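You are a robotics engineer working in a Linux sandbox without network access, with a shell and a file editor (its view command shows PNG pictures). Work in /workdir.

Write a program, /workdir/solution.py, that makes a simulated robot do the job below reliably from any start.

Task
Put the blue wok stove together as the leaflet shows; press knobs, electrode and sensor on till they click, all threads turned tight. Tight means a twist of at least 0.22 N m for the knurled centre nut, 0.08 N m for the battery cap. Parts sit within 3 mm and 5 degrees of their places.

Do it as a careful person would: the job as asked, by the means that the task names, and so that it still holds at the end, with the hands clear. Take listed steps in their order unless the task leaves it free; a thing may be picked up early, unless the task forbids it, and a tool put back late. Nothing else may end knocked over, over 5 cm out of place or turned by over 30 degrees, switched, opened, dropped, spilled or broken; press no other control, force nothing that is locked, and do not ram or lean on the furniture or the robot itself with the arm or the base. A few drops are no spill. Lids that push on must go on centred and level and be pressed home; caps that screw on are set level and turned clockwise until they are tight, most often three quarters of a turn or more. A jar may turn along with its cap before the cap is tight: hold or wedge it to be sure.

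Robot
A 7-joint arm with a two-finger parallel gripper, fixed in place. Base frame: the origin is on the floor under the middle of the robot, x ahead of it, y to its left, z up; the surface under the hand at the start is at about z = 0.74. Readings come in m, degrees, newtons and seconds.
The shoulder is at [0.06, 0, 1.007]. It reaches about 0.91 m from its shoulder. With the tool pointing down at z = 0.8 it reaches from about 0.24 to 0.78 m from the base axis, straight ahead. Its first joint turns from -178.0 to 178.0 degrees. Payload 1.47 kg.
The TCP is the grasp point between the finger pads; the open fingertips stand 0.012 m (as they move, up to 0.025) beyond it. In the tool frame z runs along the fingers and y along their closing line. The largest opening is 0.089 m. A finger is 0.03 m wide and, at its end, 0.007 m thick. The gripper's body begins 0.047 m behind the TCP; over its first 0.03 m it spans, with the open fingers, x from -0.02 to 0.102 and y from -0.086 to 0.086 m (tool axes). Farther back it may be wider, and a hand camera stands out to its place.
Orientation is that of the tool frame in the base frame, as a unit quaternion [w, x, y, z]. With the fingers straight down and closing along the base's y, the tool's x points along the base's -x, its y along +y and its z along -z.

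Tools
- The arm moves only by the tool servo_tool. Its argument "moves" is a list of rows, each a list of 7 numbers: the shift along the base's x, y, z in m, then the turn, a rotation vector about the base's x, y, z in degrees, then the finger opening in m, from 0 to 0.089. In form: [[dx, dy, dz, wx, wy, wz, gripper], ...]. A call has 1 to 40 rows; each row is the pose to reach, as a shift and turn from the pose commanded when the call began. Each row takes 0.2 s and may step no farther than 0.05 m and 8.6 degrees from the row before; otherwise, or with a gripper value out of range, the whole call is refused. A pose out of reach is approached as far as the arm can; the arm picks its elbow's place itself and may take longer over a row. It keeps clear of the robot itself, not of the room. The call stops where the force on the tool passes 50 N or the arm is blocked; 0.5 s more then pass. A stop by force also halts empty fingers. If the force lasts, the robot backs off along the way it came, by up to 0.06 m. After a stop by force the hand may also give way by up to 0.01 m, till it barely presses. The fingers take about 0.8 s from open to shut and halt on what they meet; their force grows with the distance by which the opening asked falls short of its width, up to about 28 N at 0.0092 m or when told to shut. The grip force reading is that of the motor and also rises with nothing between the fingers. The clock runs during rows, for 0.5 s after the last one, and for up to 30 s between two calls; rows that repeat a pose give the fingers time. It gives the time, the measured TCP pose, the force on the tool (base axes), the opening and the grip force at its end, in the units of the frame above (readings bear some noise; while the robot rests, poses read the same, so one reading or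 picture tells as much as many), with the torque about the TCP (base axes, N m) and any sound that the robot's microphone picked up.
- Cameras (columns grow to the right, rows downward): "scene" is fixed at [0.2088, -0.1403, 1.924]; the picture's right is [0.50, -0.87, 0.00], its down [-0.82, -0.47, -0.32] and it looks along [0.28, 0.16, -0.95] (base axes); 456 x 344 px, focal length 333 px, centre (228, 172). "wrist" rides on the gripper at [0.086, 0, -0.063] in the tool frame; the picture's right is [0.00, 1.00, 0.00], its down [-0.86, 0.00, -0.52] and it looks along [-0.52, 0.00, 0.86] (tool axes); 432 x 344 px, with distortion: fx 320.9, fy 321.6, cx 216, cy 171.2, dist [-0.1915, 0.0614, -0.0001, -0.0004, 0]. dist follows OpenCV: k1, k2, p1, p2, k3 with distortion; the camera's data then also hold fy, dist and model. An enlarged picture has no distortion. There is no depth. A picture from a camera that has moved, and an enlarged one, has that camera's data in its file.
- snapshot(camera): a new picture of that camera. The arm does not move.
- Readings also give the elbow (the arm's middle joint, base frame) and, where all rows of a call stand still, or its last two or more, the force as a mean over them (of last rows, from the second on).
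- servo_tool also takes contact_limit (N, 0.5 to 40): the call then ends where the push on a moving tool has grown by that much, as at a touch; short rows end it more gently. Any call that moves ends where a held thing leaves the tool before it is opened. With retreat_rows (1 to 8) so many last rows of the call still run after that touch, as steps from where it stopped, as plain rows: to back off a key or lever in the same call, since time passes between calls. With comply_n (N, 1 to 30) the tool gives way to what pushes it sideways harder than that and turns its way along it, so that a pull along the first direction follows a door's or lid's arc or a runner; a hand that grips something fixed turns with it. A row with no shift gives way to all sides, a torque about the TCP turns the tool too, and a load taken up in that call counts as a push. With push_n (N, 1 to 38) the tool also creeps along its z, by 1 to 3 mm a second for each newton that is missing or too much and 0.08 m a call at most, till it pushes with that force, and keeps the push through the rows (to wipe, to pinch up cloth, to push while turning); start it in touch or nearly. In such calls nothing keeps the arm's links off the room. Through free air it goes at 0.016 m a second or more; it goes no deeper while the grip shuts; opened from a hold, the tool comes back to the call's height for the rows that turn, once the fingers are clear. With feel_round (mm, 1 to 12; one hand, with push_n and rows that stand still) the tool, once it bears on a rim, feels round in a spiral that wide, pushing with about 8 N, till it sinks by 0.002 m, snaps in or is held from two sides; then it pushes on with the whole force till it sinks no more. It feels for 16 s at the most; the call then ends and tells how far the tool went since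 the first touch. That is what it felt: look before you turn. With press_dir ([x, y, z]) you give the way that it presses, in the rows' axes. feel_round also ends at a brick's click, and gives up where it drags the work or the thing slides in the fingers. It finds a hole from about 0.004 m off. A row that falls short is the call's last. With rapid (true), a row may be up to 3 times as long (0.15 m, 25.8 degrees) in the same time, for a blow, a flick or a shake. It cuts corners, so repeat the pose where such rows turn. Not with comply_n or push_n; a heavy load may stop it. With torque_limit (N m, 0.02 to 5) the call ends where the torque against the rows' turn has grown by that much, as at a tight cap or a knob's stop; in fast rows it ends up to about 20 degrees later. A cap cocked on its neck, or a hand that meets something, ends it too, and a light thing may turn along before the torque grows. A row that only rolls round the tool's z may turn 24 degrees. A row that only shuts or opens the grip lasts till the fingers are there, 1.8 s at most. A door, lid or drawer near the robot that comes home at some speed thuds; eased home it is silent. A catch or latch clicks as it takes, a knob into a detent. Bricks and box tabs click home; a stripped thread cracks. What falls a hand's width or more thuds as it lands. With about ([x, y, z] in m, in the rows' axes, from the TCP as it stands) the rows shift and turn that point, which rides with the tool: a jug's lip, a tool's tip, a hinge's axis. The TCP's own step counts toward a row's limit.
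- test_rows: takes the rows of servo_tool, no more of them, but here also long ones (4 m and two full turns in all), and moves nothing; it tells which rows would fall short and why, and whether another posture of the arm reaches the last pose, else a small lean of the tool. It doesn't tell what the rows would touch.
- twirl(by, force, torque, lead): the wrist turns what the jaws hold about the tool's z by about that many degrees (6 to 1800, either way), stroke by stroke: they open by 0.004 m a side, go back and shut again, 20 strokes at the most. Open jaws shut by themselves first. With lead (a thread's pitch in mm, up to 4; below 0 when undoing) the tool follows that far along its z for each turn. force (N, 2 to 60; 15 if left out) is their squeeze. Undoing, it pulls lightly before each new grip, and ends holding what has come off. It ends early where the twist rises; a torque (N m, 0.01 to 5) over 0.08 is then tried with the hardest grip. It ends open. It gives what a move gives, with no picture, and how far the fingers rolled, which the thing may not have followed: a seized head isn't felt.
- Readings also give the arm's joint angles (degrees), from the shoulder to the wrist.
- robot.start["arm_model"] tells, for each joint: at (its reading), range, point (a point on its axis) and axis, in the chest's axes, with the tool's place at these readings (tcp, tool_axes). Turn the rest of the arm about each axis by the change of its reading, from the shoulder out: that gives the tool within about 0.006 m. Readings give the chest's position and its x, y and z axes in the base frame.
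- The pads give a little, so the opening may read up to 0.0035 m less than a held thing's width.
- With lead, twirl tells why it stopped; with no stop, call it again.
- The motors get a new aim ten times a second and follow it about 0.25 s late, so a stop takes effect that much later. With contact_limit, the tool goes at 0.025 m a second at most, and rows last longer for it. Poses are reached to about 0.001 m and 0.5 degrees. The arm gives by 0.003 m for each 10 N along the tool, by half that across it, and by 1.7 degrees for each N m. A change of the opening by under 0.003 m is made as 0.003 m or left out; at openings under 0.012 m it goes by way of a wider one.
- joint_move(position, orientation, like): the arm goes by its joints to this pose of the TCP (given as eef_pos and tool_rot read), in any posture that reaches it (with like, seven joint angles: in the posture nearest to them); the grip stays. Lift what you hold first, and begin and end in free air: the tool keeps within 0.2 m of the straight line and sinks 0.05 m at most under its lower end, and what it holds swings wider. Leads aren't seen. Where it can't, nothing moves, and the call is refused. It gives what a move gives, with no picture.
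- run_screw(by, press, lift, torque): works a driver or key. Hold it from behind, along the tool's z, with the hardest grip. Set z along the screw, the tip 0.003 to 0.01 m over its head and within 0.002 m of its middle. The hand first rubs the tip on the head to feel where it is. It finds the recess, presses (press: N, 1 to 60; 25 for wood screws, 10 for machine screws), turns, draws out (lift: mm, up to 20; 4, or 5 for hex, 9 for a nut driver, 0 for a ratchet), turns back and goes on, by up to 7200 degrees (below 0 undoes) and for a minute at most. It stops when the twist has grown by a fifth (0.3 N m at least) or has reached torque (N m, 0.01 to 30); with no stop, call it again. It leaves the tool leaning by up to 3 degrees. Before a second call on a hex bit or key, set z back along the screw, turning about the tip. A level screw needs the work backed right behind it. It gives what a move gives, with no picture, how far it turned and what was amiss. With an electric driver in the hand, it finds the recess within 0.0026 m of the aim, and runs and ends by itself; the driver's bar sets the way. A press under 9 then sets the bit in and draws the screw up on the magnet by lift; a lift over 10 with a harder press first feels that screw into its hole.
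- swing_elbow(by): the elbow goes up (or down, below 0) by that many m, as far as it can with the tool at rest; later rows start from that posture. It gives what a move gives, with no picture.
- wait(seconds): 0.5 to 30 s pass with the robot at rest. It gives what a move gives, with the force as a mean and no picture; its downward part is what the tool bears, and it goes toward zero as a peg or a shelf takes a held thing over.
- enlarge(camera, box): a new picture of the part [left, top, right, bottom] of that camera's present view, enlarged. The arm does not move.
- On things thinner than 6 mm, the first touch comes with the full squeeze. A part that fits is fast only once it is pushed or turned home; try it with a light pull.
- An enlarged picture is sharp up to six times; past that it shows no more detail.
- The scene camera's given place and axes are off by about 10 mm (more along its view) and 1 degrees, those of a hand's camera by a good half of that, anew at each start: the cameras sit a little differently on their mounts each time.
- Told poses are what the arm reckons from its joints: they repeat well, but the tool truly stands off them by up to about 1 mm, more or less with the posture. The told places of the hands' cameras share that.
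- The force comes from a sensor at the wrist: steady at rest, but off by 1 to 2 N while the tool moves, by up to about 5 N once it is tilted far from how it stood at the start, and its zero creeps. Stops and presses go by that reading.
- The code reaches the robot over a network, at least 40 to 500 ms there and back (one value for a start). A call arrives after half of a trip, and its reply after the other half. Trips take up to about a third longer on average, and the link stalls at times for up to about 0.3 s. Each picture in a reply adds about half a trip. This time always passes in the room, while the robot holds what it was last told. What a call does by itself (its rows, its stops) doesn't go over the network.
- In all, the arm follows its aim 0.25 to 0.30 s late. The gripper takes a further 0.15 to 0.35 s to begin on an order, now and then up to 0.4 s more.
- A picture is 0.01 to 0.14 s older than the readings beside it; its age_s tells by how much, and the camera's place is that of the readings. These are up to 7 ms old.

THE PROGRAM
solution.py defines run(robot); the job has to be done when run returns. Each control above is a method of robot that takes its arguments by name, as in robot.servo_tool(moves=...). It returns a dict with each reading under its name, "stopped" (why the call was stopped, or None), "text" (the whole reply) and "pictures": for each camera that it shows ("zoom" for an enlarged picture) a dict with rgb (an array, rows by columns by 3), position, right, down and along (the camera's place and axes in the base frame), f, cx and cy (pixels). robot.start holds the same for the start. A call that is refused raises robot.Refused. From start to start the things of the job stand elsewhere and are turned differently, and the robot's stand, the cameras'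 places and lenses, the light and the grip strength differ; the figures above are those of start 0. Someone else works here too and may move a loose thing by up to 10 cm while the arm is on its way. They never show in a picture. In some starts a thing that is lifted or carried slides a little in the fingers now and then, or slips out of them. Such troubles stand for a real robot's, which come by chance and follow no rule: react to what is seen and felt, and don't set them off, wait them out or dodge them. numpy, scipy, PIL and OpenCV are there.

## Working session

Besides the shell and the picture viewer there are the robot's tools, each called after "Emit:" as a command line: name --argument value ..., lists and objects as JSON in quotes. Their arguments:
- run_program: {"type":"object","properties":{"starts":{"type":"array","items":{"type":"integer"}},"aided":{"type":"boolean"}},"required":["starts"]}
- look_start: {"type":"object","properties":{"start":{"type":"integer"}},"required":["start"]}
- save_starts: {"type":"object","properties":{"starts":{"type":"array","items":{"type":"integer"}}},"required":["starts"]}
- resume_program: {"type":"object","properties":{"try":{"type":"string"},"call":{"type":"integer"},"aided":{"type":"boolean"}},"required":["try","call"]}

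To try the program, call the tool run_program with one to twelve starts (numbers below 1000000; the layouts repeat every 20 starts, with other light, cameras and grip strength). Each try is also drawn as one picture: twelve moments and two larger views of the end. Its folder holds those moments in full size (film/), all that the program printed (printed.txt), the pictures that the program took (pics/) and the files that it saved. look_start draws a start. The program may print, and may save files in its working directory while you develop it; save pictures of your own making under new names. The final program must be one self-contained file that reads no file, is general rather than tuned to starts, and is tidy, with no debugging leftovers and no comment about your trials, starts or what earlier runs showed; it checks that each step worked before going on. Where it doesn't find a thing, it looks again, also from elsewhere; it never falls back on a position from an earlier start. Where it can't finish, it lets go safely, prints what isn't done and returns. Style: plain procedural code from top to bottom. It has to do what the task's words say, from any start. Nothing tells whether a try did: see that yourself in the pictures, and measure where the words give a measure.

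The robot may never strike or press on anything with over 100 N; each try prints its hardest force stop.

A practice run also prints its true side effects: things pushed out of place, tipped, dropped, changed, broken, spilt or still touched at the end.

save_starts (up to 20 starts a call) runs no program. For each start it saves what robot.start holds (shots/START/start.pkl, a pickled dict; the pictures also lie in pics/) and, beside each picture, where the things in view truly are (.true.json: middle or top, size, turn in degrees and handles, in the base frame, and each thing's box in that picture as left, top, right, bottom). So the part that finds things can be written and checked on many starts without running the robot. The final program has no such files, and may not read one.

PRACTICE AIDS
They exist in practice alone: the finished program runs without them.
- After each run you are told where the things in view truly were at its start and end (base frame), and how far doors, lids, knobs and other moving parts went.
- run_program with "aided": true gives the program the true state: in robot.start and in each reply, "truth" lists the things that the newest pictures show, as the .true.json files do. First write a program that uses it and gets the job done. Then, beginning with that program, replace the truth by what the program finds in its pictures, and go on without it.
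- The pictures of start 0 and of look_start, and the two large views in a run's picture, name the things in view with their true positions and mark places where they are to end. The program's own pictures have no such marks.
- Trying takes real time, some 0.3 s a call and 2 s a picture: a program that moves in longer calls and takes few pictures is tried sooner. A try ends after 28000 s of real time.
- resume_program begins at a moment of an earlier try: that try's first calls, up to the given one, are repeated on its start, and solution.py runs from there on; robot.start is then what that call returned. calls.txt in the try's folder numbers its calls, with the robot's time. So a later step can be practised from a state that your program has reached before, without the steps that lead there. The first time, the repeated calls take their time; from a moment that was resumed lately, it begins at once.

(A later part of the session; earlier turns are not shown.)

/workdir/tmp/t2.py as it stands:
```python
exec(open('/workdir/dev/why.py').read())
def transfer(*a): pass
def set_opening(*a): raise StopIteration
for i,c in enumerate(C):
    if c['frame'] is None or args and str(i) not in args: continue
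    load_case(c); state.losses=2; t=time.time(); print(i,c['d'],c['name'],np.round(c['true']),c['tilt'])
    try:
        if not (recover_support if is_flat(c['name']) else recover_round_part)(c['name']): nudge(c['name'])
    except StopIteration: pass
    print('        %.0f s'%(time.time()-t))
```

```bash
cd /workdir && cat src/p4_survey.py
```

```text
# ---------------------------------------------------------------------------------------------
# Finding the things, and how the camera sits on the hand
# ---------------------------------------------------------------------------------------------

# The agreement from which a thing counts as found. Squat parts show less well on their sides,
# and many dark strips look a little like a fallen support.
FOUND, FOUND_ASKEW = 0.35, 0.2
FOUND_LYING = {"collar": 0.25, "nut": 0.25, "knob": 0.25, "support": 0.5}
ALL_ROUND = np.arange(0, 360, 8)
ON_TABLE = pose((0, 0, TABLE))
LOOSE_KINDS = ["shield", "pan", "burner", "large ring", "small ring", "knob", "nut", "collar",
               "battery", "burner cap", "battery cap"]
COPIES = {"knob": 3, "support": 4}


def names_of(kind):
    return [f"{kind} {n + 1}" for n in range(COPIES[kind])] if kind in COPIES else [kind]


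def kind_of(name):
    return name.rstrip(" 0123456789")


def is_flat(name):
    return kind_of(name) == "support"


def has_toppled(frame):
    return tilt(frame) > 45


def remember(name, frame, askew=False):
    kind = kind_of(name)
    form = SHAPES[f"lying {kind}" if kind in TOPPLING and has_toppled(frame) else kind]
    state.things[name] = SimpleNamespace(form=form, frame=frame, askew=askew)


def neighbours(name, frame):
    """The other known things that may hide some of a thing at a pose."""
    radius = SHAPES[kind_of(name)].radius
    return [(thing.form, thing.frame) for key, thing in state.things.items()
            if key not in (name, "leaflet")
            and length((thing.frame - frame)[:2, 3]) < thing.form.radius + radius + 110]


def from_above(place, distance=580):
    """Four pictures of the table round a place, or none if the arm cannot get there."""
    angle = bearing(place)
    if not swing(viewpoint([*place[:2], TABLE], distance, angle + 180, 31.2)):
        return []
    return quarter_pictures()


def table_bearing():
    """The direction of the blue things in the scene camera's picture."""
    picture = state.robot.snapshot(camera="scene")["pictures"]["scene"]
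    shot = new_shot(picture, np.eye(4), wood_tint([picture]))
    places = grid(spread(900, 8), spread(900, 8), [TABLE])
    places = places[np.abs(length(places[:, :2] - SHOULDER[:2]) - 525) < 275]
    places = places[in_picture(shot, project(shot, places))]
    blue = places[sample(shot.paints[BLUE], project(shot, places)[:, None])[:, 0] > 128]
    return float(np.median([bearing(place) for place in blue])) if len(blue) else 0.0


def survey(middle, turns=(-54, -18, 18, 54), radius=520):
    """Sets of pictures from a row of places over the table."""
    views = [from_above(SHOULDER + radius * towards(middle + angle)) for angle in turns]
    return [view for view in views if view]


def stove_in(shots, guess):
    """The stove's pose as one view shows it, free to lean and rise, and its agreement."""
    form = SHAPES["stove"]
    frame, _ = settle(form, guess, shots, (), 24, 3, spread(21, 3))
    frame = fit(form, frame, shots, (10, 10, 15, 1, 1, 2), reaches=(12, 8, 4))
    return frame, float(agreement(form, frame, shots)[0])


def find_stove(views):
    """The stove's rough pose in a survey, or None."""
    form = SHAPES["stove"]
    shots = [shot for view in views for shot in view]
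    for guess in likely_poses(form, ON_TABLE, ALL_ROUND, shots, 3, SHOULDER, 850):
        view = min(views, key=lambda view: length((view[0].camera - guess)[:2, 3]))
        frame, score = stove_in(view, guess)
        trace('stove', vec(frame), score)  #DBG
        if score > 0.45:
            return pose((*frame[:2, 3], TABLE), heading(frame[:3, 0]))
    return None


def calibrate(views, guess):
    """Find how the camera sits on the hand from views of the stove; gives the stove's pose."""
    form = SHAPES["stove"]
    corners = grid((-150, 100), (-100, 100), [55])
    seen = []
    for view in views:
        if visible_share(view, form, guess) > 0.7:
            frame, score = stove_in(view, guess)
            trace('  view', vec(frame), score)  #DBG
            if score > 0.45:
                seen.append((view, apply(inverse(view[0].camera) @ frame, corners)))
    if len(seen) < 3:
        return None

    def misfits(change):
        stove = apply(guess @ step([*change[:2], 0, 0, 0, change[2]]), corners)
        gaps = [apply(view[0].told @ step(change[3:]), points) - stove for view, points in seen]
        return np.r_[np.ravel(gaps), change[3:] / [4, 4, 8, 0.7, 0.7, 0.7]]

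    change = least_squares(misfits, np.zeros(9), loss="soft_l1").x
    shots = [shot for view, _ in seen for shot in view]
    for shot in shots:
        shot.camera = shot.told @ step(change[3:])
    frame = fit(form, guess @ step([*change[:2], 0, 0, 0, change[2]]), shots, (5, 5, 0, 0, 0, 2),
                reaches=(6, 4, 3, 2), camera_freedom=(5, 5, 9, 1, 1, 1))
    state.calibration = inverse(shots[0].told) @ shots[0].camera
    for view in views:
        for shot in view:
            shot.camera = shot.told @ state.calibration
    trace('calibrated', change[3:], vec(state.calibration), vec(frame), agreement(form, frame, shots))  #DBG
    return frame if agreement(form, frame, shots)[0] > 0.5 else None


def visible_share(shots, form, frame):
    points = apply(frame, form.hull[some(len(form.hull), 200)])
    return np.any([visible(shot, points, ()) for shot in shots], 0).mean()


def views_round(stove):
    """Sets of close pictures of the stove from four sides."""
    middle = apply(stove, [-35, 0, 50])
    views = []
    for roll in (45, 135, 225, 315):
        if swing(viewpoint(middle, 310, bearing(middle) + roll, 0)):
            views.append([ready(picture) for picture in quarter_pictures()])
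    return views


def unoccupied(name, frame):
    """Whether no other known thing stands where a thing is thought to be.

    A support fills too little of its box for this to tell.
    """
    form = SHAPES[kind_of(name)]
    cloud = cloud_without(name)
    cloud = apply(inverse(frame), cloud[cloud[:, 2] < TABLE + 60])
    within = np.abs(cloud - form.middle) < 0.325 * np.ptp(form.hull, axis=0)
    return is_flat(name) or not within[:, np.abs(frame[2, :3]) < 0.7].all(1).any()


def standing_poses(name, shots):
    """The poses, best first, at which pictures show a thing standing on the table."""
    kind = kind_of(name)
    form = SHAPES[kind]
    yaws = {"rack": ALL_ROUND, "holder": ALL_ROUND[ALL_ROUND < 180]}.get(kind, [0])
    count, half, spacing = (8, 8, 2) if form.radius < 50 else (5, 12 if len(yaws) > 1 else 24, 3)
    guesses = likely_poses(form, ON_TABLE, yaws, shots, count, SHOULDER, 950)
    if state.last_seen is not None:
        guesses = likely_poses(form, ON_TABLE, yaws, shots, 4, state.last_seen, 140) + guesses
    found = []
    for guess in guesses:
        if unoccupied(name, guess):
            frame, score = settle(form, guess, shots, neighbours(name, guess), half, spacing,
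                                  (0,) if len(yaws) == 1 else (-6, -3, 0, 3, 6))
            if score > FOUND and unoccupied(name, frame):
                found.append((score, frame))
                if score > 0.65:
                    break
    trace('  found', name, [(vec(frame)[[0, 1, 5]], round(score, 2)) for score, frame in found])  #DBG
    return [frame for _, frame in sorted(found, key=lambda item: -item[0])]


def ways_to_lie(name):
    """The poses of a part that lies on the table with its top towards x."""
    form = SHAPES[kind_of(name)]
    height, rolls = (3, (90, -90)) if form is SHAPES["support"] else (form.radius, [0])
    return [pose((0, 0, TABLE + height), axes=turn([0, 90, 0])) @ pose(yaw=roll) for roll in rolls]


def find_toppled(name, shots):
    """See whether pictures show a part on its side better than standing."""
    form, best = SHAPES[f"lying {kind_of(name)}"], FOUND_LYING.get(kind_of(name), FOUND)
    if name in state.things:
        thing = state.things[name]
        others = neighbours(name, thing.frame)
        best = max(best, settle(thing.form, thing.frame, [look_at(name)], others, 3, 1)[1])
    guesses = [guess for rest in ways_to_lie(name)
               for guess in likely_poses(form, rest, ALL_ROUND, shots, 4, SHOULDER, 850)]
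    for guess in guesses:
        if unoccupied(name, guess):
            shot = look(apply(guess, form.hull), 10)
            others = neighbours(name, guess)
            frame, score = settle(form, guess, [shot], others, 10, 1, range(0, 360, 5))
            keep(shot, name + ' toppled', [(form, frame)])  #DBG
            trace('  toppled?', name, apply(frame, form.middle)[:2], round(heading(frame[:3, 2])), round(score, 2), round(best, 2))  #DBG
            if score > best and unoccupied(name, frame):
                best = score
                remember(name, frame)


def open_rack_places():
    """The places in the rack at which no known support stands."""
    rack = state.things.get("rack")
    known = [thing.frame for name, thing in state.things.items()
             if is_flat(name) and not thing.askew]
    return [place for place in RACK_PLACES
            if rack and all(length((rack.frame @ place - other)[:2, 3]) > 15 for other in known)]


def find_supports(shots, names):
    """Find the supports that are in the rack; the first ones also tell which way round it is."""
    rack, form, places = state.things["rack"], SHAPES["support"], open_rack_places()
    frames = [rack.frame, rack.frame @ pose((-44, 0, 0), 180)]
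    ways = []
    for frame in frames if len(places) == len(RACK_PLACES) else frames[:1]:
        found = []
        for place in places:
            others = [(rack.form, frame)]
            others += [(form, frame @ other) for other in RACK_PLACES if other is not place]
            found.append(settle(form, frame @ place, shots, others, 4, 1.3, (-1.5, 1.5)))
        ways.append((frame, sorted(found, key=lambda item: -item[1])[:len(names)]))
    rack.frame, found = max(ways, key=lambda way: sum(score for _, score in way[1]))
    found.sort(key=lambda item: length(item[0][:2, 3] - SHOULDER[:2]))
    for name, (frame, score) in zip(names, found):
        trace('  found', name, vec(frame)[[0, 1, 5]], round(score, 2))  #DBG
        if score > 0.25:
            remember(name, frame)


def find_probes(shots, names):
    """Find the holes of the holder in which the electrode and the sensor stand."""
    holder = state.things["holder"]
    others = [(holder.form, holder.frame)]
    for name in names:
        found = [settle(SHAPES[name], holder.frame @ place, shots, others, 3, 1)
                 for place in HOLDER_PLACES]
        frame, score = max(found, key=lambda item: item[1])
        trace('  found', name, vec(frame)[[0, 1, 5]], round(score, 2))  #DBG
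        if score > 0.3:
            remember(name, frame)


def leaflet_in_doubt(shots):
    """Whether the leaflet's place is unknown, or pictures of that place do not show it."""
    if "leaflet" not in state.things:
        return True
    leaflet = state.things["leaflet"]
    foot = apply(leaflet.frame, grid([0], spread(200, 20), [2]))
    return (np.any([visible(shot, foot, ()) for shot in shots], 0).mean() > 0.6
            and agreement(leaflet.form, leaflet.frame, shots)[0] < 0.4)


def find_leaflet(shots):
    stove = state.things["stove"].frame[:3, 3]
    form, behind = SHAPES["leaflet"], stove + 270 * towards(bearing(stove))
    for guess in likely_leaflet_poses(shots, bearing(stove) + spread(48, 3), behind, 260):
        frame = fit(form, guess, shots, (20, 20, 0, 0, 0, 5), reaches=(20, 12, 6, 3))
        if agreement(form, frame, shots)[0] > 0.5:
            remember("leaflet", frame)
            trace('  found leaflet', vec(frame)[[0, 1, 5]])  #DBG
            return


def missing(kind=None):
    """The things, or those of one kind, whose places are not known."""
    return [name for name in ["leaflet", "rack", "holder", *PLACES]
            if name not in state.things and kind in (None, kind_of(name))]


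def find_stand(name, kinds, find_contents, shots):
    """Find the rack or the holder, which is known by its contents, and find those."""
    wanted = sum((missing(kind) for kind in kinds), [])
    if name in state.things and wanted:
        find_contents(shots, wanted)
    elif name not in state.things:
        for frame in standing_poses(name, shots):
            remember(name, frame)
            find_contents(shots, wanted)
            if not wanted or any(content in state.things for content in wanted):
                break
            del state.things[name]


def find_things(shots):
    """Search pictures for the things whose places are not known."""
    if leaflet_in_doubt(shots):
        find_leaflet(shots)
    find_stand("rack", ["support"], find_supports, shots)
    find_stand("holder", SOCKETS, find_probes, shots)
    for kind in LOOSE_KINDS:
        for name in missing(kind):
            for frame in standing_poses(name, shots)[:1]:
                remember(name, frame)


SURVEYS = (((-54, -18, 18, 54), 520), ((-72, -36, 0, 36, 72), 450), ((-45, -10, 25, 60), 570))


def look_over_table():
    """Find the stove, calibrate the camera on it, then find the rest; tells if there is a stove."""
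    move(raised(state.hand, max(0, TABLE + 380 - state.hand[2, 3])))
    state.middle = table_bearing()
    views = []
    for turns, radius in SURVEYS:
        pictures = survey(state.middle, turns, radius)
        if not views:
            state.wood = wood_tint(sum(pictures, []))
        views += [[ready(picture) for picture in view] for view in pictures]
        if "stove" not in state.things:
            stove = find_stove(views)
            if stove is not None:
                stove = calibrate(views + views_round(stove), stove)
            if stove is None:
                continue
            remember("stove", stove)
        find_things(sum(views, []))
        if not missing():
            break
    state.first_places = np.float32([thing.frame[:2, 3] for thing in state.things.values()])
    return "stove" in state.things


def forget_what_has_moved(shots):
    """Forget the loose things that pictures should show where they were, but do not."""
    for name, thing in list(state.things.items()):
        loose = name not in ("stove", "leaflet", *state.fitted)
        if loose and visible_share(shots, thing.form, thing.frame) > 0.8:
            _, score = settle(thing.form, thing.frame, shots, neighbours(name, thing.frame), 3, 1)
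            if score < 0.25:
                trace('  MOVED', name, round(score, 2))  #DBG
                del state.things[name]


def shots_over(place):
    """Pictures from high over a place, or from as near to that as the arm gets."""
    radius = np.clip(length(place[:2] - SHOULDER[:2]), 380, 600)
    pictures = from_above(SHOULDER + radius * towards(bearing(place)), 520)
    return [ready(picture) for picture in pictures]


def locate(name):
    """Look for a part that stands or lies on the table: where it was last, then everywhere."""
    places = [] if state.last_seen is None else [state.last_seen]
    places += [SHOULDER + radius * towards(state.middle + angle)
               for turns, radius in SURVEYS[:2] for angle in turns]
    for place in places:
        shots = shots_over(place)
        if shots:
            forget_what_has_moved(shots)
            find_things(shots)
            if kind_of(name) in TOPPLING or (is_flat(name) and name not in state.things):
                find_toppled(name, shots)
        if name in state.things:
            return True
    return False


def close_views(place):
    """Sets of close pictures of a place, from those sides that the hand can get to."""
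    cloud, views = cloud_without(), []
    for roll, lean in ((35, 0), (90, 0), (140, 0), (180, 31.2), (220, 0), (270, 0), (325, 0)):
        hand = viewpoint(np.r_[place[:2], TABLE + 40], 340, bearing(place) + roll, lean)
        hand = pose(-towards(bearing(place)) * 1.3 * max(0, 10 - spare_reach(hand))) @ hand
        if reachable(hand) and clearance(hand, WIDE_OPEN, cloud) > 20 and travel(hand):
            views.append([ready(picture) for picture in quarter_pictures()])
    return views


def measure_leans(shots):
    """See how the supports lean in the rack, where something may have pushed them."""
    for name, thing in state.things.items():
        near = showing(shots, thing.form, thing.frame)
        if is_flat(name) and name not in state.fitted and len(near) > 2:
            others, leans = neighbours(name, thing.frame), grid(spread(6, 3), spread(6, 3), [0])
            frames = [thing.frame @ pose(axes=turn(lean)) for lean in leans]
            shifts = grid(spread(3, 1), spread(3, 1), [0])
            frame = best_pose(thing.form, frames, near, others, shifts)
            thing.frame = fit(thing.form, frame, near, (2, 2, 1, 2, 2, 2), others,
                              pose(apply(frame, thing.form.middle)))


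def find_askew(name):
    """Look round where a part was last for any pose of it, as it may lean or lie on something."""
    views = [] if state.last_seen is None else close_views(state.last_seen)
    if len(views) < 2:
        return False
    measure_leans(sum(views, []))
    form, known, best = SHAPES[kind_of(name)], cKDTree(cloud_without()), FOUND_ASKEW
    guesses = likely_free_poses(form, views, state.last_seen, known)
    if kind_of(name) in TOPPLING:
        guesses += [guess @ step([0, 0, form.height, 180, 0, 0]) for guess in guesses]
    scores = []  #DBG
    for guess in guesses:
        shots, others = showing(sum(views, []), form, guess), neighbours(name, guess)
        shifts = grid(spread(3, 1.5), spread(3, 1.5), spread(12, 1.5)) @ guess[:3, :3].T
        frame = best_pose(form, [guess], shots, others, shifts)
        frame = fit(form, frame, shots, np.full(6, 4), others, pose(apply(frame, form.middle)),
                    reaches=(9, 5, 3, 2))
        score = agreement(form, frame, shots, others)[0]
        scores.append(round(float(score), 2))  #DBG
        if score > best and np.percentile(known.query(apply(frame, form.hull))[0], 80) > 4:
            best = score
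            remember(name, frame, askew=True)
    trace('  ASKEW', name, len(views), name in state.things and (apply(state.things[name].frame, form.middle), round(tilt(state.things[name].frame))), round(best, 2), sorted(scores)[::-4])  #DBG
    return name in state.things


def find_stove_again():
    """Find the stove where it may have been moved to; the parts that are on it have gone along."""
    stove = state.things["stove"]
    state.asked = WIDE_OPEN
    rise_clear()
    shots = shots_over(stove.frame[:3, 3])
    if not shots:
        return False
    guesses = likely_poses(stove.form, ON_TABLE, ALL_ROUND, shots, 3, stove.frame[:3, 3], 220)
    found = []
    for guess in [stove.frame, *guesses]:
        parts = [(state.things[name].form, guess @ PLACES[name]) for name in state.fitted]
        found.append(settle(stove.form, guess, shots, parts, 15, 1.5, spread(6, 1.5)))
    frame, score = max(found, key=lambda item: item[1])
    trace('  STOVE AGAIN', frame is not None and vec(inverse(stove.frame) @ frame)[[0, 1, 5]], score)  #DBG
    if score > FOUND:
        change = frame @ inverse(stove.frame)
        for thing in [stove] + [state.things[name] for name in state.fitted]:
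            thing.frame = change @ thing.frame
        state.stove_in_doubt = False
    return not state.stove_in_doubt
```

```bash
cd /workdir && cat src/p0_head.py src/p3_motion.py; cat dev/why.py; cat tmp/x_drops.py; cat src/dbg.py
```

```text
"""Puts the blue wok stove together as its leaflet shows.

Everything is measured with the wrist camera, by fitting models of the parts to its pictures.
Lengths are in mm and angles in degrees; a pose is a 4 x 4 matrix in the robot's base frame.
"""
from types import SimpleNamespace

import cv2
import numpy as np
from scipy.ndimage import gaussian_filter
from scipy.optimize import least_squares
from scipy.spatial import cKDTree
from scipy.spatial.transform import Rotation

TABLE = 740.0


# ---------------------------------------------------------------------------------------------
# Poses
# ---------------------------------------------------------------------------------------------

def turn(vector):
    """The rotation matrix of a rotation vector."""
    return Rotation.from_rotvec(vector, degrees=True).as_matrix()


def turn_between(a, b):
    """The rotation vector that takes the axes of pose a to those of pose b."""
    return Rotation.from_matrix(b[:3, :3] @ a[:3, :3].T).as_rotvec(degrees=True)


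def pose(place=(0, 0, 0), yaw=0.0, axes=np.eye(3)):
    """A pose at a place, with the given axes turned by yaw about the vertical."""
    matrix = np.eye(4)
    matrix[:3, :3] = turn([0, 0, yaw]) @ axes
    matrix[:3, 3] = place
    return matrix


def step(change):
    """The pose that shifts by change[:3] and turns by the rotation vector change[3:]."""
    return pose(change[:3], axes=turn(change[3:]))


def raised(frame, height):
    return pose((0, 0, height)) @ frame


def inverse(frame):
    return np.linalg.inv(frame)


def apply(frame, points):
    return np.asarray(points, float) @ frame[:3, :3].T + frame[:3, 3]


def length(vectors):
    return np.linalg.norm(vectors, axis=-1)


def wrap(angle):
    return (angle + 180) % 360 - 180


def heading(vector):
    return float(np.degrees(np.arctan2(vector[1], vector[0])))


def towards(angle):
    return np.array([np.cos(np.radians(angle)), np.sin(np.radians(angle)), 0.0])


def tilt(frame):
    """The angle between a pose's z axis and the vertical."""
    return float(np.degrees(np.arccos(np.clip(frame[2, 2], -1, 1))))


def grid(*ranges):
    """Every combination of the given values, one to a row."""
    return np.stack(np.meshgrid(*ranges, indexing="ij"), -1).reshape(-1, len(ranges)).astype(float)


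def spread(half, spacing):
    """Evenly spaced values from -half to half, with zero among them."""
    count = int(round(half / spacing))
    return np.arange(-count, count + 1) * spacing


# ---------------------------------------------------------------------------------------------
# Moving the arm and taking pictures
# ---------------------------------------------------------------------------------------------

SHOULDER = np.array([60.0, 0.0, 1007.0])
DOWN = np.diag([-1.0, 1.0, -1.0])
WIDE_OPEN = 88.0
CLEAR_HEIGHT = TABLE + 330

# What the program knows: the robot's last readings, its camera, and where the things are.
state = SimpleNamespace()


def note(reply):
    """Keep the readings of a reply."""
    w, x, y, z = reply["tool_rot"]
    state.told_place = np.array(reply["eef_pos"]) * 1000
    state.hand = pose(state.told_place - state.offset,
                      axes=Rotation.from_quat([x, y, z, w]).as_matrix())
    state.opening = reply["width"] * 1000
    state.clicked |= "snap" in reply["text"] or "click" in reply["text"]
    state.slipped |= "left the tool" in reply["text"]
    state.force = np.array(reply["ft_force"])  #DBG
    state.reply = reply  #DBG
    log_call(reply)  #DBG
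    if len(reply['text'].split('\n')) and any(k in reply['text'] for k in ('sound', 'heard', 'click', 'thud', 'crack')): trace('   HEARD', [l for l in reply['text'].split('\n') if any(k in l for k in ('sound', 'heard', 'click', 'thud', 'crack'))])  #DBG
    if reply.get('stopped') and 'as was asked' not in reply['stopped'] and 'torque asked' not in reply['stopped']: trace('   stopped:', reply['stopped'], state.force)  #DBG
    return reply


def bearing(place):
    """The direction in which the shoulder sees a place."""
    return heading(place[:2] - SHOULDER[:2])


def hand_yaw(hand):
    return heading(hand[:3, 1]) - 90


def hand_axes(yaw, lean):
    """The fingers point down, then lean backwards about their closing line, and turn by yaw."""
    return turn([0, 0, yaw]) @ turn([0, lean, 0]) @ DOWN


def wrist_roll(hand):
    """The hand's yaw from the arm's plane; the last joint cannot take it through zero."""
    return (hand_yaw(hand) - bearing(apply(hand, [0, 0, -247]))) % 360


def spare_reach(hand):
    """How much farther the arm could stretch with the hand held like this."""
    along = hand[:3, 2]
    flange = apply(hand, [0, 0, -247]) - SHOULDER
    out = towards(heading(flange))
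    out = out - along * (out @ along)
    return 648.8 - float(length(flange - 76 * out / length(out)))


def reachable(hand):
    nearest = length(apply(hand, [[0, 0, 0], [0, 0, -247], [100, 0, -90]])[:, :2]).min()
    return spare_reach(hand) > 6 and 10 < wrist_roll(hand) < 350 and nearest > 215


def within_reach(hand):
    """A pose drawn in towards the robot as far as the arm's length demands."""
    return pose(-towards(bearing(hand[:3, 3])) * 1.2 * max(0, 4 - spare_reach(hand))) @ hand


def follow(path, **options):
    """Lead the tool through some poses, a row or more to each, until something stops it."""
    while True:
        path = [hand for a, b in zip([state.hand] + path, path) for hand in line(a, b, 49, 8.4)]
        rows = []
        while len(rows) < min(len(path), 40):
            aim = path[len(rows)]
            change = turn_between(state.hand, aim)
            if length(change) > 165:
                break
            rows.append([*((aim - state.hand)[:3, 3] / 1000), *change, state.asked / 1000])
        reply = note(state.robot.servo_tool(moves=np.array(rows).tolist(), **options))
        reached, path = path[len(rows) - 1], path[len(rows):]
        if reply["stopped"] or not path or not arrived(reached, 4):
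            return reply


def arrived(target, within):
    return (length((state.hand - target)[:3, 3]) < within
            and length(turn_between(state.hand, target)) < within / 3)


def line(start, end, stride, swivel=7.0):
    """Poses at most a stride and a swivel apart on the straight way from one pose to another."""
    shift, change = (end - start)[:3, 3], turn_between(start, end)
    count = int(max(1, np.ceil(length(shift) / stride), np.ceil(length(change) / swivel)))
    return [pose(start[:3, 3] + shift * t, axes=turn(change * t) @ start[:3, :3])
            for t in np.arange(1, count + 1) / count]


def move(target, stride=30.0, **options):
    return follow(line(state.hand, target, stride), **options)


def move_exactly(target):
    """Go straight to a pose, and make up for what the arm then still lacks."""
    for _ in range(3):
        reply = follow(line(state.hand, target, 20) + [target])
        if reply["stopped"] or arrived(target, 0.45):
            break
    return arrived(target, 2)


def set_opening(opening):
    state.asked = float(np.clip(opening, 0, WIDE_OPEN))
    return follow([state.hand])


def holding():
    return state.asked == 0 and state.opening > 2 and not state.slipped


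def grip_unchanged():
    """Whether the fingers stand as when they shut; a part that tips in them pries them apart."""
    return holding() and abs(state.opening - state.shut_on) < 2.5


def swing(target):
    """Go by the joints to a pose high in the air, with the elbow over the arm's plane."""
    x, y, z, w = Rotation.from_matrix(target[:3, :3]).as_quat()
    like = [bearing(apply(target, [0, 0, -247])), 10, 0, 90, 0, 70, 180 - wrist_roll(target)]
    try:
        note(state.robot.joint_move(position=((target[:3, 3] + state.offset) / 1000).tolist(),
                                    orientation=[float(w), float(x), float(y), float(z)],
                                    like=[float(angle) for angle in like]))
    except state.robot.Refused:
        return False
    return arrived(target, 6)


def arc(start, end):
    """Poses on a way round the robot that keeps within reach and within the wrist's range."""
    polar = []
    for hand in (start, end):
        place, yaw = hand[:3, 3], hand_yaw(hand)
        roll = wrist_roll(hand) + wrap(yaw - bearing(place) - wrist_roll(hand))
        lean = turn_between(pose(axes=DOWN), pose(yaw=-yaw) @ hand)
        radius = length(place[:2] - SHOULDER[:2])
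        polar.append(np.array([bearing(place), radius, place[2], roll, *lean]))
    fine = []
    for t in np.linspace(0, 1, 240):
        angle, radius, height, roll, *lean = polar[0] + (polar[1] - polar[0]) * t
        place = SHOULDER * [1, 1, 0] + radius * towards(angle) + [0, 0, height]
        fine.append(within_reach(pose(place, angle + roll, turn(lean) @ DOWN)))
    effort = np.cumsum([0] + [max(length((b - a)[:3, 3]) / 42, length(turn_between(a, b)) / 7.2)
                              for a, b in zip(fine, fine[1:])])
    if effort[-1] <= 2:
        return line(fine[0], fine[-1], 40)
    marks = np.r_[0.4, np.arange(1.1, effort[-1] - 1, 0.95), effort[-1] - 0.9, effort[-1] - 0.3]
    return [fine[np.searchsorted(effort, mark)] for mark in marks] + line(fine[-2], fine[-1], 40)


def clearance(hand, opening, cloud):
    """The least distance, up to 25, between the hand and the table or a cloud of points."""
    boxes = np.vstack([finger_boxes(opening), BODY_BOXES])
    local = (cloud - hand[:3, 3]) @ hand[:3, :3]
    x, y, z = local.T
    by_fingers, by_body = (np.abs(x) < 41) & (z < 50), (np.abs(x) < 135) & (z < -22)
    local = local[(np.abs(y) < 115) & (by_fingers | by_body)]
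    outside = np.maximum(boxes[:, 0] - local[:, None], local[:, None] - boxes[:, 1])
    gaps = np.sqrt(np.einsum("ijk,ijk->ij", *[np.maximum(outside, 0)] * 2))
    lowest = (boxes * hand[2, :3]).min(1).sum(1).min() + hand[2, 3]
    return float(min(gaps.min(initial=25), 8 * (lowest - TABLE)))


def cloud_without(name=None):
    """Points on all the known things but one."""
    return np.vstack([np.zeros((0, 3))] + [apply(thing.frame, thing.form.hull)
                                           for key, thing in state.things.items() if key != name])


def legs_to(target, carried):
    """The way up, across and down to a pose, high enough for the hand and what it carries."""
    cloud = cloud_without(carried)
    load = np.zeros((1, 3))
    if carried:
        load = apply(state.in_hand, state.things[carried].form.hull)
        load = load[some(len(load), 150)]
    for height in max(state.hand[2, 3], target[2, 3]) + np.arange(0, 300, 15):
        start, end = (raised(hand, height - hand[2, 3]) for hand in (state.hand, target))
        way = arc(start, end)
        if all(passes(hand, load, cloud) for hand in way[1:-1]):
            break
    trace('   travel at', round(height - TABLE), len(way))  #DBG
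    up = line(state.hand, start, 20 if carried else 35) if height > state.hand[2, 3] + 1 else []
    down = line(end, target, 30) if height > target[2, 3] + 1 else []
    up, way, down = ([within_reach(hand) for hand in leg] for leg in (up, way, down))
    legs = [up, way, down + [target]] if carried else [up + way + down + [target]]
    return [leg for leg in legs if leg]


def travel(target, carried=None):
    """Go over the things to a pose, in another posture if the arm falls short in this one."""
    for attempt in range(2):
        if attempt:
            rise_clear()
            swing(within_reach(raised(target, max(0, CLEAR_HEIGHT - target[2, 3]))))
        for leg in legs_to(target, carried):
            if follow(leg)["stopped"] or (carried and not grip_unchanged()):
                trace('   INTERRUPTED', vec(inverse(target) @ state.hand), state.opening)  #DBG
                return False
            if not arrived(leg[-1], 15):
                break
        if not arrived(target, 2): trace('   NOT ARRIVED', vec(inverse(target) @ state.hand), state.reply['joint angles'])  #DBG
        if arrived(target, 4):
            return True
    return False


def rise_clear():
    """Take the hand up, well over everything on the table."""
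    height = CLEAR_HEIGHT - state.hand[2, 3]
    if height > 0:
        follow([within_reach(hand) for hand in line(state.hand, raised(state.hand, height), 30)])


def passes(hand, load, cloud):
    """Whether the hand and its load keep well over everything near them."""
    points = apply(hand, load)
    low, high = points.min(0) - 45, points.max(0) + 45
    under = ((cloud[:, :2] > low[:2]) & (cloud[:, :2] < high[:2])).all(1)
    return (cloud[under, 2].max(initial=TABLE) < points[:, 2].min() - 30
            and clearance(hand, max(state.opening, state.asked), cloud) > 20)


def take_picture(box):
    """An enlarged picture from the wrist; its camera's place also tells the hand's pose finely."""
    picture = state.robot.enlarge(camera="wrist", box=[float(edge) for edge in box])
    state.truth = picture.get('truth')  #DBG
    picture = picture["pictures"]["zoom"]
    state.hand = told_camera(picture) @ inverse(CAMERA_MOUNT)
    state.offset = state.told_place - state.hand[:3, 3]
    picture["opening"] = state.opening
    record(picture)  #DBG
    return picture


def ready(picture):
    return new_shot(picture, state.calibration, state.wood)


def quarter_pictures():
    width, height = state.picture_size
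    return [take_picture([x * width, y * height, (x + 0.53) * width, (y + 0.53) * height])
            for x in (0.001, 0.469) for y in (0.001, 0.469)]


def look(points=None, margin=0.0):
    """A picture of the whole view, or enlarged to hold some points with a margin round them."""
    half = state.picture_size / 2 - 1
    centre = state.picture_size / 2
    if points is not None:
        seen = apply(inverse(state.hand @ CAMERA_MOUNT @ state.calibration), points)
        depth = np.maximum(seen[:, 2:], 30)
        rays = seen[:, :2] / depth
        pixels = centre + state.focal * rays / (1 + 0.17 * (rays ** 2).sum(1, keepdims=True))
        pad = margin * state.focal / depth.min() + 4
        low, high = np.maximum(pixels.min(0) - pad, 0), np.minimum(pixels.max(0) + pad, 2 * centre)
        half = half * np.clip(((high - low) / 2 / half).max(), 0.17, 1)
        centre = np.clip((low + high) / 2, half + 0.5, 2 * centre - half - 0.5)
    return ready(take_picture([*(centre - half), *(centre + half)]))


def look_at(name, margin=10.0):
    thing = state.things[name]
    return look(apply(thing.frame, thing.form.hull), margin)


def viewpoint(place, distance, yaw, lean):
    """The hand's pose from which its camera looks at a place from a distance."""
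    camera = pose(axes=hand_axes(yaw, lean)) @ CAMERA_MOUNT
    return pose(place - camera[:3, 2] * distance - camera[:3, 3], axes=hand_axes(yaw, lean))

import sys; args=sys.argv[1:]; sys.argv=sys.argv[:1]
exec(open('/workdir/dev/askew.py').read())
from collections import Counter
C=pickle.load(open('/workdir/tmp/cases.pkl','rb'))
def load_case(c):
    state.things={}; state.fitted=[]
    for k,f in c['things'].items(): remember(k,f)
    state.first_places=np.float32([t.frame[:2,3] for t in state.things.values()])
    remember(c['name'],c['frame'],True)

rng = np.random.default_rng()
SURVEYS_ALL = SURVEYS
def true_near(name, place):
    c = [t for t in state.seen_truth if _TRUE.get(t['name']) == kind_of(name)]
    others = [apply(t.frame, t.form.middle) for k, t in state.things.items() if k != name and kind_of(k) == kind_of(name)]
    c = [t for t in c if all(length(np.array(t['centre']) * 1000 - o) > 7 for o in others)]
    return min(c, key=lambda t: length(np.array(t['centre']) * 1000 - place), default=None)
_tp = take_picture
def take_picture(box):
    p = _tp(box); state.seen_truth = getattr(state, 'seen_truth', []) + (state.truth or []); return p
def drop_along(path, at):
    rows = [[*((aim - state.hand)[:3, 3] / 1000), *turn_between(state.hand, aim), 0.0 if i < at else min(88, state.opening + 6) / 1000] for i, aim in enumerate(path)]
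    state.asked = min(88, state.opening + 6)
    note(state.robot.servo_tool(moves=np.array(rows).tolist()))
def drop_one(name, put):
    comes_free(35, 15)
    if not holding(): return 'real'
    h = rng.uniform(0, 60)
    start = pose(np.r_[rng.normal(0, 4, 2), h]) @ state.hand
    move(within_reach(start))
    v = np.r_[rng.normal(0, 3, 2), 10] if rng.random() < .6 else towards(heading((put - state.hand)[:3, 3])) * rng.uniform(5, 25)
    way = [within_reach(pose(v * k) @ state.hand) for k in (1, 2, 3, 4)]
    if not all(clearance(w, state.opening + 6, cloud_without(name)) > 5 for w in way) or h < 50 and v[2] == 0 and is_flat(name): way = [pose((0, 0, 10 * k)) @ state.hand for k in (1, 2, 3)]
    drop_along(way + way[-1:] * 3, 0)
    return f'{h:.0f}/{length(v[:2]):.0f}'
_fa = find_askew
def find_askew(name):
    state.seen_truth = []; n0 = len(_LOG['pictures']); last = state.last_seen
    ok = _fa(name); t = true_near(name, last); th = state.things.get(name)
    trace('SEARCH', name, '| pics', n0, len(_LOG['pictures']), '| last', last.tolist(), '| true', t and ((np.array(t['centre']) * 1000).tolist(), t['tilt']), '| found', th and (round(tilt(th.frame)), t and round(float(length(apply(th.frame, th.form.middle) - np.array(t['centre']) * 1000)), 1)))
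    return ok
def _run(robot):
    global SURVEYS
    start_up(robot); look_over_table()
    for name in DROPS:
        if name not in state.things or has_toppled(state.things[name].frame): continue
        hands = plan(name, seat_of(name), square=name in TIGHT)
        if not hands or not grasp(name, hands[0]): trace('SKIP', name); continue
        how = drop_one(name, hands[1])
        state.things[name].frame = state.hand @ state.in_hand
        lose_sight_of(name); robot.wait(seconds=1)
        trace('DROP', name, how)
        b = bearing(state.last_seen) - state.middle
        SURVEYS = (((b - 18, b + 18), 450), ((), 0))
        steps = []
        for k in range(6):
            ok = stands_ready(name)
            if ok and is_flat(name) or ok and name in SOCKETS:
                hands = plan(name, seat_of(name))
                if not hands: steps.append('noplan'); ok = False; break
                ok = grasp(name, hands[0])
                if ok: let_go(name)
            if ok or steps[-2:] == [False, False] and name not in state.things and k > 2: break
            steps.append(name in state.things and round(tilt(state.things[name].frame)))
        trace('RESULT', name, ok, steps, name in state.things and truth_gap(name, state.things[name].frame))
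        if not ok and is_flat(name): DROPS[:] = [n if not is_flat(n) else '' for n in DROPS]
DROPS = ['support 1', 'electrode', 'support 2', 'sensor', 'support 1', 'support 3', 'burner cap', 'support 4', 'support 2', 'support 3']


# ---- debugging (not part of the final program)
import pickle, time, resource
np.set_printoptions(precision=2, suppress=True, linewidth=200)
_LOG = dict(pictures=[], kept=[], lines=[])
_TRUE = {'wok stove body': 'stove', 'drip pan': 'pan', 'air collar': 'collar', 'burner body': 'burner', 'large flame ring': 'large ring', 'small flame ring': 'small ring', 'burner cap': 'burner cap', 'wind shield': 'shield', 'igniter battery': 'battery', 'pan support': 'support', 'knurled centre nut': 'nut', 'spark electrode': 'electrode', 'flame sensor': 'sensor', 'battery cap': 'battery cap', 'valve knob': 'knob'}
def vec(T): return np.r_[T[:3, 3], Rotation.from_matrix(T[:3, :3]).as_rotvec(degrees=True)]
def trace(*a):
    with open('trace.txt', 'a') as f: print(*a, file=f)
def log_call(r):
    import sys
    f = sys._getframe(2); who = []
    while f and len(who) < 5: who.append(f.f_code.co_name); f = f.f_back
    with open('replies.txt', 'a') as o: print(r['clock'], '<'.join(w for w in who if w not in ('follow', 'move')), np.round(vec(state.hand)[:3] - [0, 0, TABLE], 1), round(hand_yaw(state.hand)), r['ft_force'], r['wrist_torque'], round(state.opening, 1), (r.get('stopped') or '')[:110], file=o)
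def record(picture):
    _LOG['pictures'].append(None)
    with open('pictures.pkl', 'ab') as f: f.write(pickle.dumps(dict(picture, truth=state.truth, cal=state.calibration, wood=getattr(state, 'wood', None), things={k: t.frame for k, t in state.things.items()})))
def keep(shot, label, things):
    _LOG['kept'].append((len(_LOG['pictures']) - 1, label, [([k for k, v in SHAPES.items() if v is f][0], T) for f, T in things]))
def truth_gap(name, frame):
    mid = apply(frame, SHAPES[kind_of(name)].middle)
    c = [t for t in state.truth or [] if _TRUE.get(t['name']) == kind_of(name)]
    if not c: return ''
    t = min(c, key=lambda t: length(np.array(t['centre']) * 1000 - mid))
    return 'TRUE %s tilt %s z %s' % (np.array(t['centre']) * 1000 - mid, t['tilt'], [round(z * 1000 - TABLE) for z in t['foot_top_z']])
class Stop(Exception): pass
def peek(name):
    if state.truth is None: return ''
    r = state.robot.snapshot(camera='scene')
    return [(np.round(np.array(t['centre']) * 1000 - [0, 0, TABLE]), 'tilt', t['tilt']) for t in r.get('truth') or [] if _TRUE.get(t['name']) == kind_of(name)]
def finale():
    if state.truth is None or 'stove' not in state.things: return
    stove = state.things['stove'].frame
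    swing(viewpoint(apply(stove, [-35, 0, 50]), 400, bearing(stove[:3, 3]) + 180, 20))
    T = {(t['name'], tuple(t['centre'])): t for cam in ('scene', 'wrist') for t in state.robot.snapshot(camera=cam).get('truth') or []}.values()
    c = [np.array(t['centre']) * 1000 for t in T if t['name'] == 'wok stove body'][0]
    frame = pose((*(c + 26 * stove[:3, 0])[:2], TABLE), heading(stove[:3, 0]))
    out = []
    for name, place in PLACES.items():
        mid = apply(frame @ place, SHAPES[kind_of(name)].middle)
        c = [t for t in T if _TRUE.get(t['name']) == kind_of(name)]
        if not c: out.append(name + ':?'); continue
        t = min(c, key=lambda t: length(np.array(t['centre']) * 1000 - mid))
        d = np.array(t['centre']) * 1000 - mid
        if length(d) > 1.9 or t['tilt'] > 1: out.append('%s:%s/%s' % (name, np.round(d, 1).tolist(), t['tilt']))
    trace('FINAL', ' '.join(out))
_run = run
def run(robot):
    import traceback
    try: _run(robot)
    except Stop as e:
        trace('STOP', e); print('STOP', e)
    except Exception:
        trace(traceback.format_exc()); print('CRASH', traceback.format_exc()[-600:])
    finally:
        trace('END', state.reply['clock'], 'cpu', round(time.process_time()), 'MB', resource.getrusage(0).ru_maxrss // 1024)
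        pickle.dump(_LOG, open('log.pkl', 'wb'))
```

```bash
cd /workdir && cat dev/askew.py | head -40; cat dev/cases.py; python3 tmp/t2.py 3 2>&1 | tail -12
```

```text
"""offline test of the free search on stored views: python3 dev/askew.py RUN [RUN..]"""
exec(open('/workdir/dev/replay.py').read())
import re
def cases(run):
    for f in sorted(glob.glob(f'/workdir/runs/{run}_*/trace.txt')):
        seen=set()
        for l in open(f):
            m=re.match(r'SEARCH (.*?) \| pics (\d+) (\d+) \| last (.*?) \| true (.*?) \| found',l)
            if m and eval(m[5]):
                true=eval(m[5]); key=(m[1],tuple(np.round(np.array(true[0])/5)))
                if key not in seen and length(np.array(true[0])-eval(m[4]))[()]<260: seen.add(key); yield f.split('/')[-2],m[1],int(m[2]),int(m[3]),np.array(eval(m[4])),np.array(true[0]),true[1]
def setup(d,name,a,b,last):
    global close_views
    P=load_log(d)['pictures'][a:b]; shots=[restore(p) for p in P]
    state.things.pop(name,None); state.last_seen=last; state.fitted=[]
    views=[shots[i:i+4] for i in range(0,len(shots),4)]; close_views=lambda place: views
    return views
def crop(z,c,things,half=110):
    u=project(z,c[None])[0]; im=draw(z,things,2)
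    return cv2.resize(np.pad(im,((400,400),(400,400),(0,0)))[int(2*u[1])+400-2*half:int(2*u[1])+400+2*half,int(2*u[0])+400-2*half:int(2*u[0])+400+2*half],(320,320),interpolation=cv2.INTER_AREA)
def best_shot(view,c): return max(view,key=lambda z: min(project(z,c[None])[0].min(),(z.size-project(z,c[None])[0]).min()))
if __name__=='__main__' and len(sys.argv)>1:
    ims=[]
    for run in sys.argv[1:]:
        for d,name,a,b,last,true,tl in cases(run):
            views=setup(d,name,a,b,last); t=time.time(); print('--',d,name,a,true,tl); find_askew(name); th=state.things.get(name)
            print('     ->',th and (np.round(apply(th.frame,th.form.middle)-true,1),round(tilt(th.frame))),round(time.time()-t),'s')
            ims+=[crop(best_shot(v,true),true,[(th.form,th.frame)] if th else []) for v in (views[0],views[len(views)//2])]
    mont(ims,4 if len(ims)<=12 else 6,'/workdir/tmp/o.png')
"""collects the askew cases of drop campaigns: python3 dev/cases.py RUN.. -> tmp/cases.pkl"""
import sys; runs=sys.argv[1:]; sys.argv=sys.argv[:1]
exec(open('/workdir/dev/askew.py').read())
from multiprocessing import Pool
trace=lambda *a: None
def one(c):
    d,name,a,b,last,true,tl=c
    views=setup(d,name,a,b,last); find_askew(name); th=state.things.get(name)
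    return dict(d=d,name=name,a=a,b=b,last=last,true=true,tilt=tl,frame=th and th.frame,things={k:t.frame for k,t in state.things.items() if k!=name})
C=[c for r in runs for c in cases(r)]
cv2.setNumThreads(1)
with Pool(4) as p: out=p.map(one,C,1)
pickle.dump(out,open('/workdir/tmp/cases.pkl','wb'))
for i,c in enumerate(out):
    f=c['frame']; print(i,c['d'],c['name'],np.round(c['true']-[0,0,TABLE]),c['tilt'],'->',f is not None and (round(tilt(f)),round(float(length(apply(f,SHAPES[kind_of(c['name'])].middle)-c['true'])),1)))
3 050_start9 electrode [ 550. -231.  758.] 128
  WAY OUT electrode 143 32.2 ([493.0, -270.0, 750.0], 90, 26, 32, [-3.0, -1.0, 38.0])
Traceback (most recent call last):
  File "/workdir/tmp/t2.py", line 8, in <module>
    if not (recover_support if is_flat(c['name']) else recover_round_part)(c['name']): nudge(c['name'])
           ~~~~~~~~~~~~~~~~~~~~~~~~~~~~~~~~~~~~~~~~~~~~~~~~~~~~~~~~~~~~~~~^^^^^^^^^^^
  File "job", line 1050, in recover_round_part
  File "job", line 606, in lose_sight_of
AttributeError: 'types.SimpleNamespace' object has no attribute 'last_seen'
```

```bash
cd /workdir && sed -i 's/load_case(c); state.losses=2;/load_case(c); state.losses=2; state.last_seen=c["last"]; state.truth=None;/' tmp/t2.py && timeout 550 python3 tmp/t2.py 2>&1 | grep -v LOST | cut -c1-200
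```

```text
0 050_start10 sensor [ 507. -183.  766.] 90
  WAY OUT sensor 265 18.3 ([503.0, 56.0, 794.0], 0, 49, 45, [4.0, 3.0, 27.0])
        4 s
1 050_start10 support 1 [ 639. -281.  765.] 69
  WAY OUT support 1 30 17.1 ([682.0, -277.0, 752.0], 0, 45, 30, [-18.0, -0.0, 84.0])
        1 s
2 050_start8 support 1 [ 182. -567.  822.] 19
  WAY OUT support 1 44 11.8 ([531.0, -304.0, 780.0], 0, 19, 0, [-7.0, 0.0, 91.0])
        1 s
3 050_start9 electrode [ 550. -231.  758.] 128
  WAY OUT electrode 143 32.2 ([493.0, -270.0, 750.0], 90, 26, 32, [-3.0, -1.0, 38.0])
        2 s
4 051_start10 support 1 [ 658. -287.  814.] 24
  WAY OUT support 1 0 inf False
  WAY OUT fallen support 47 9.3 ([587.0, 213.0, 794.0], 0, 6, 30, [-0.0, 2.0, 39.0])
        2 s
5 051_start10 support 2 [ 636. -263.  802.] 6
  WAY OUT support 2 420 8.2 ([584.0, 51.0, 780.0], 0, 30, 45, [-6.0, 0.0, 59.0])
        1 s
6 051_start10 support 2 [ 631. -298.  770.] 87
  WAY OUT support 2 417 8.2 ([584.0, 51.0, 780.0], 0, 30, 45, [-6.0, -0.0, 59.0])
        2 s
7 051_start10 sensor [ 522. -237.  788.] 0
  WAY OUT sensor 3213 3.6 ([503.0, 56.0, 794.0], 0, 0, 0, [0.0, 0.0, 23.0])
        10 s
8 051_start10 sensor [501.  55. 821.] 171
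  WAY OUT sensor 2863 22.3 ([496.0, 486.0, 750.0], 90, 39, 45, [-5.0, 1.0, 37.0])
        9 s
9 051_start11 support 1 [ 243. -626.  814.] 24
  WAY OUT support 1 0 inf False
  WAY OUT fallen support 98 9.0 ([565.0, -339.0, 794.0], 0, 6, 30, [-0.0, 2.0, 39.0])
        2 s
10 051_start11 support 1 [ 583. -411.  763.] 84
  WAY OUT support 1 0 inf False
  WAY OUT fallen support 0 inf False
  NUDGE support 1 56 [[29.0, -6.0, 12.0, 34.0, -129.0]]
        2 s
11 051_start11 electrode [ 168. -408.  753.] 114
  WAY OUT electrode 161 inf False
  NUDGE electrode 224 [[50.0, -41.0, 31.0, 34.0, -39.0]]
        3 s
12 051_start12 support 1 [ 620. -330.  803.] 11
  WAY OUT support 1 0 inf False
  WAY OUT fallen support 26 11.4 ([613.0, 111.0, 794.0], 0, 4, 15, [0.0, 11.0, 38.0])
        1 s
13 051_start12 electrode [ 394. -279.  778.] 28
  WAY OUT electrode 2960 6.1 ([533.0, 107.0, 794.0], 0, 13, 15, [-1.0, 0.0, 26.0])
        12 s
14 051_start12 sensor [ 341. -330.  754.] 117
  WAY OUT sensor 156 14.7 ([531.0, 363.0, 750.0], 90, 27, 9, [3.0, -0.0, 32.0])
        1 s
16 051_start13 support 1 [ 657. -373.  814.] 24
  WAY OUT support 1 0 inf False
  WAY OUT fallen support 0 inf False
  NUDGE support 1 22 [[25.0, -14.0, 31.0, 50.0, -121.0]]
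        2 s
17 051_start13 sensor [ 411. -284.  788.] 0
  WAY OUT sensor 3362 3.5 ([523.0, -39.0, 794.0], 0, 0, 0, [-0.0, -0.0, 23.0])
        10 s
18 051_start14 electrode [430.  20. 747.] 90
  WAY OUT electrode 16 27.0 ([510.0, 307.0, 794.0], 0, 45, 45, [-1.0, -5.0, 27.0])
        1 s
19 051_start14 support 2 [ 670. -118.  804.] 4
  WAY OUT support 2 0 inf False
  WAY OUT fallen support 7 13.0 ([591.0, 149.0, 794.0], 0, 12, 15, [-0.0, -11.0, 38.0])
        1 s
21 051_start15 support 2 [ 617. -326.  775.] 75
  WAY OUT support 2 278 8.6 ([573.0, -61.0, 780.0], 0, 45, 30, [-12.0, -0.0, 80.0])
        1 s
22 051_start15 sensor [ 386. -333.  788.] 0
  WAY OUT sensor 3305 3.6 ([492.0, -61.0, 794.0], 0, 0, 0, [0.0, -0.0, 23.0])
        9 s
24 051_start15 support 1 [ 639. -308.  814.] 24
  WAY OUT support 1 0 inf False
  WAY OUT fallen support 98 9.2 ([568.0, 100.0, 794.0], 0, 7, 30, [-0.0, 2.0, 39.0])
        2 s
25 051_start15 support 3 [ 632. -360.  782.] 70
  WAY OUT support 3 302 9.1 ([407.0, 95.0, 780.0], 0, 41, 30, [-12.0, 0.0, 80.0])
        1 s
26 051_start15 support 2 [ 679. -318.  802.] 6
  WAY OUT support 2 268 5.9 ([658.0, -323.0, 752.0], 0, 9, 15, [-9.0, 0.0, 79.0])
        2 s
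27 051_start15 support 3 [ 707. -352.  775.] 76
  WAY OUT support 3 0 inf False
  WAY OUT fallen support 0 inf False
  NUDGE support 3 1 [[51.0, -96.0, -18.0, 21.0, 20.0]]
        1 s
28 051_start8 electrode [  50. -448.  766.] 90
  WAY OUT electrode 32 26.6 ([472.0, -249.0, 794.0], 0, 47, 45, [0.0, 4.0, 16.0])
        2 s
29 051_start8 support 2 [ 185. -510.  754.] 104
  WAY OUT support 2 0 inf False
  WAY OUT fallen support 12 20.2 ([219.0, -471.0, 746.0], 90, 29, 15, [0.0, 1.0, 58.0])
        1 s
30 051_start8 sensor [ 137. -518.  746.] 90
  WAY OUT sensor 0 inf False
  NUDGE sensor 1 [[28.0, -41.0, -26.0, 19.0, 47.0]]
        2 s
31 051_start9 support 1 [ 713. -272.  796.] 106
  WAY OUT support 1 12 inf False
  WAY OUT fallen support 0 inf False
  NUDGE support 1 11 [[64.0, -88.0, -19.0, 27.0, 9.0]]
        2 s
```

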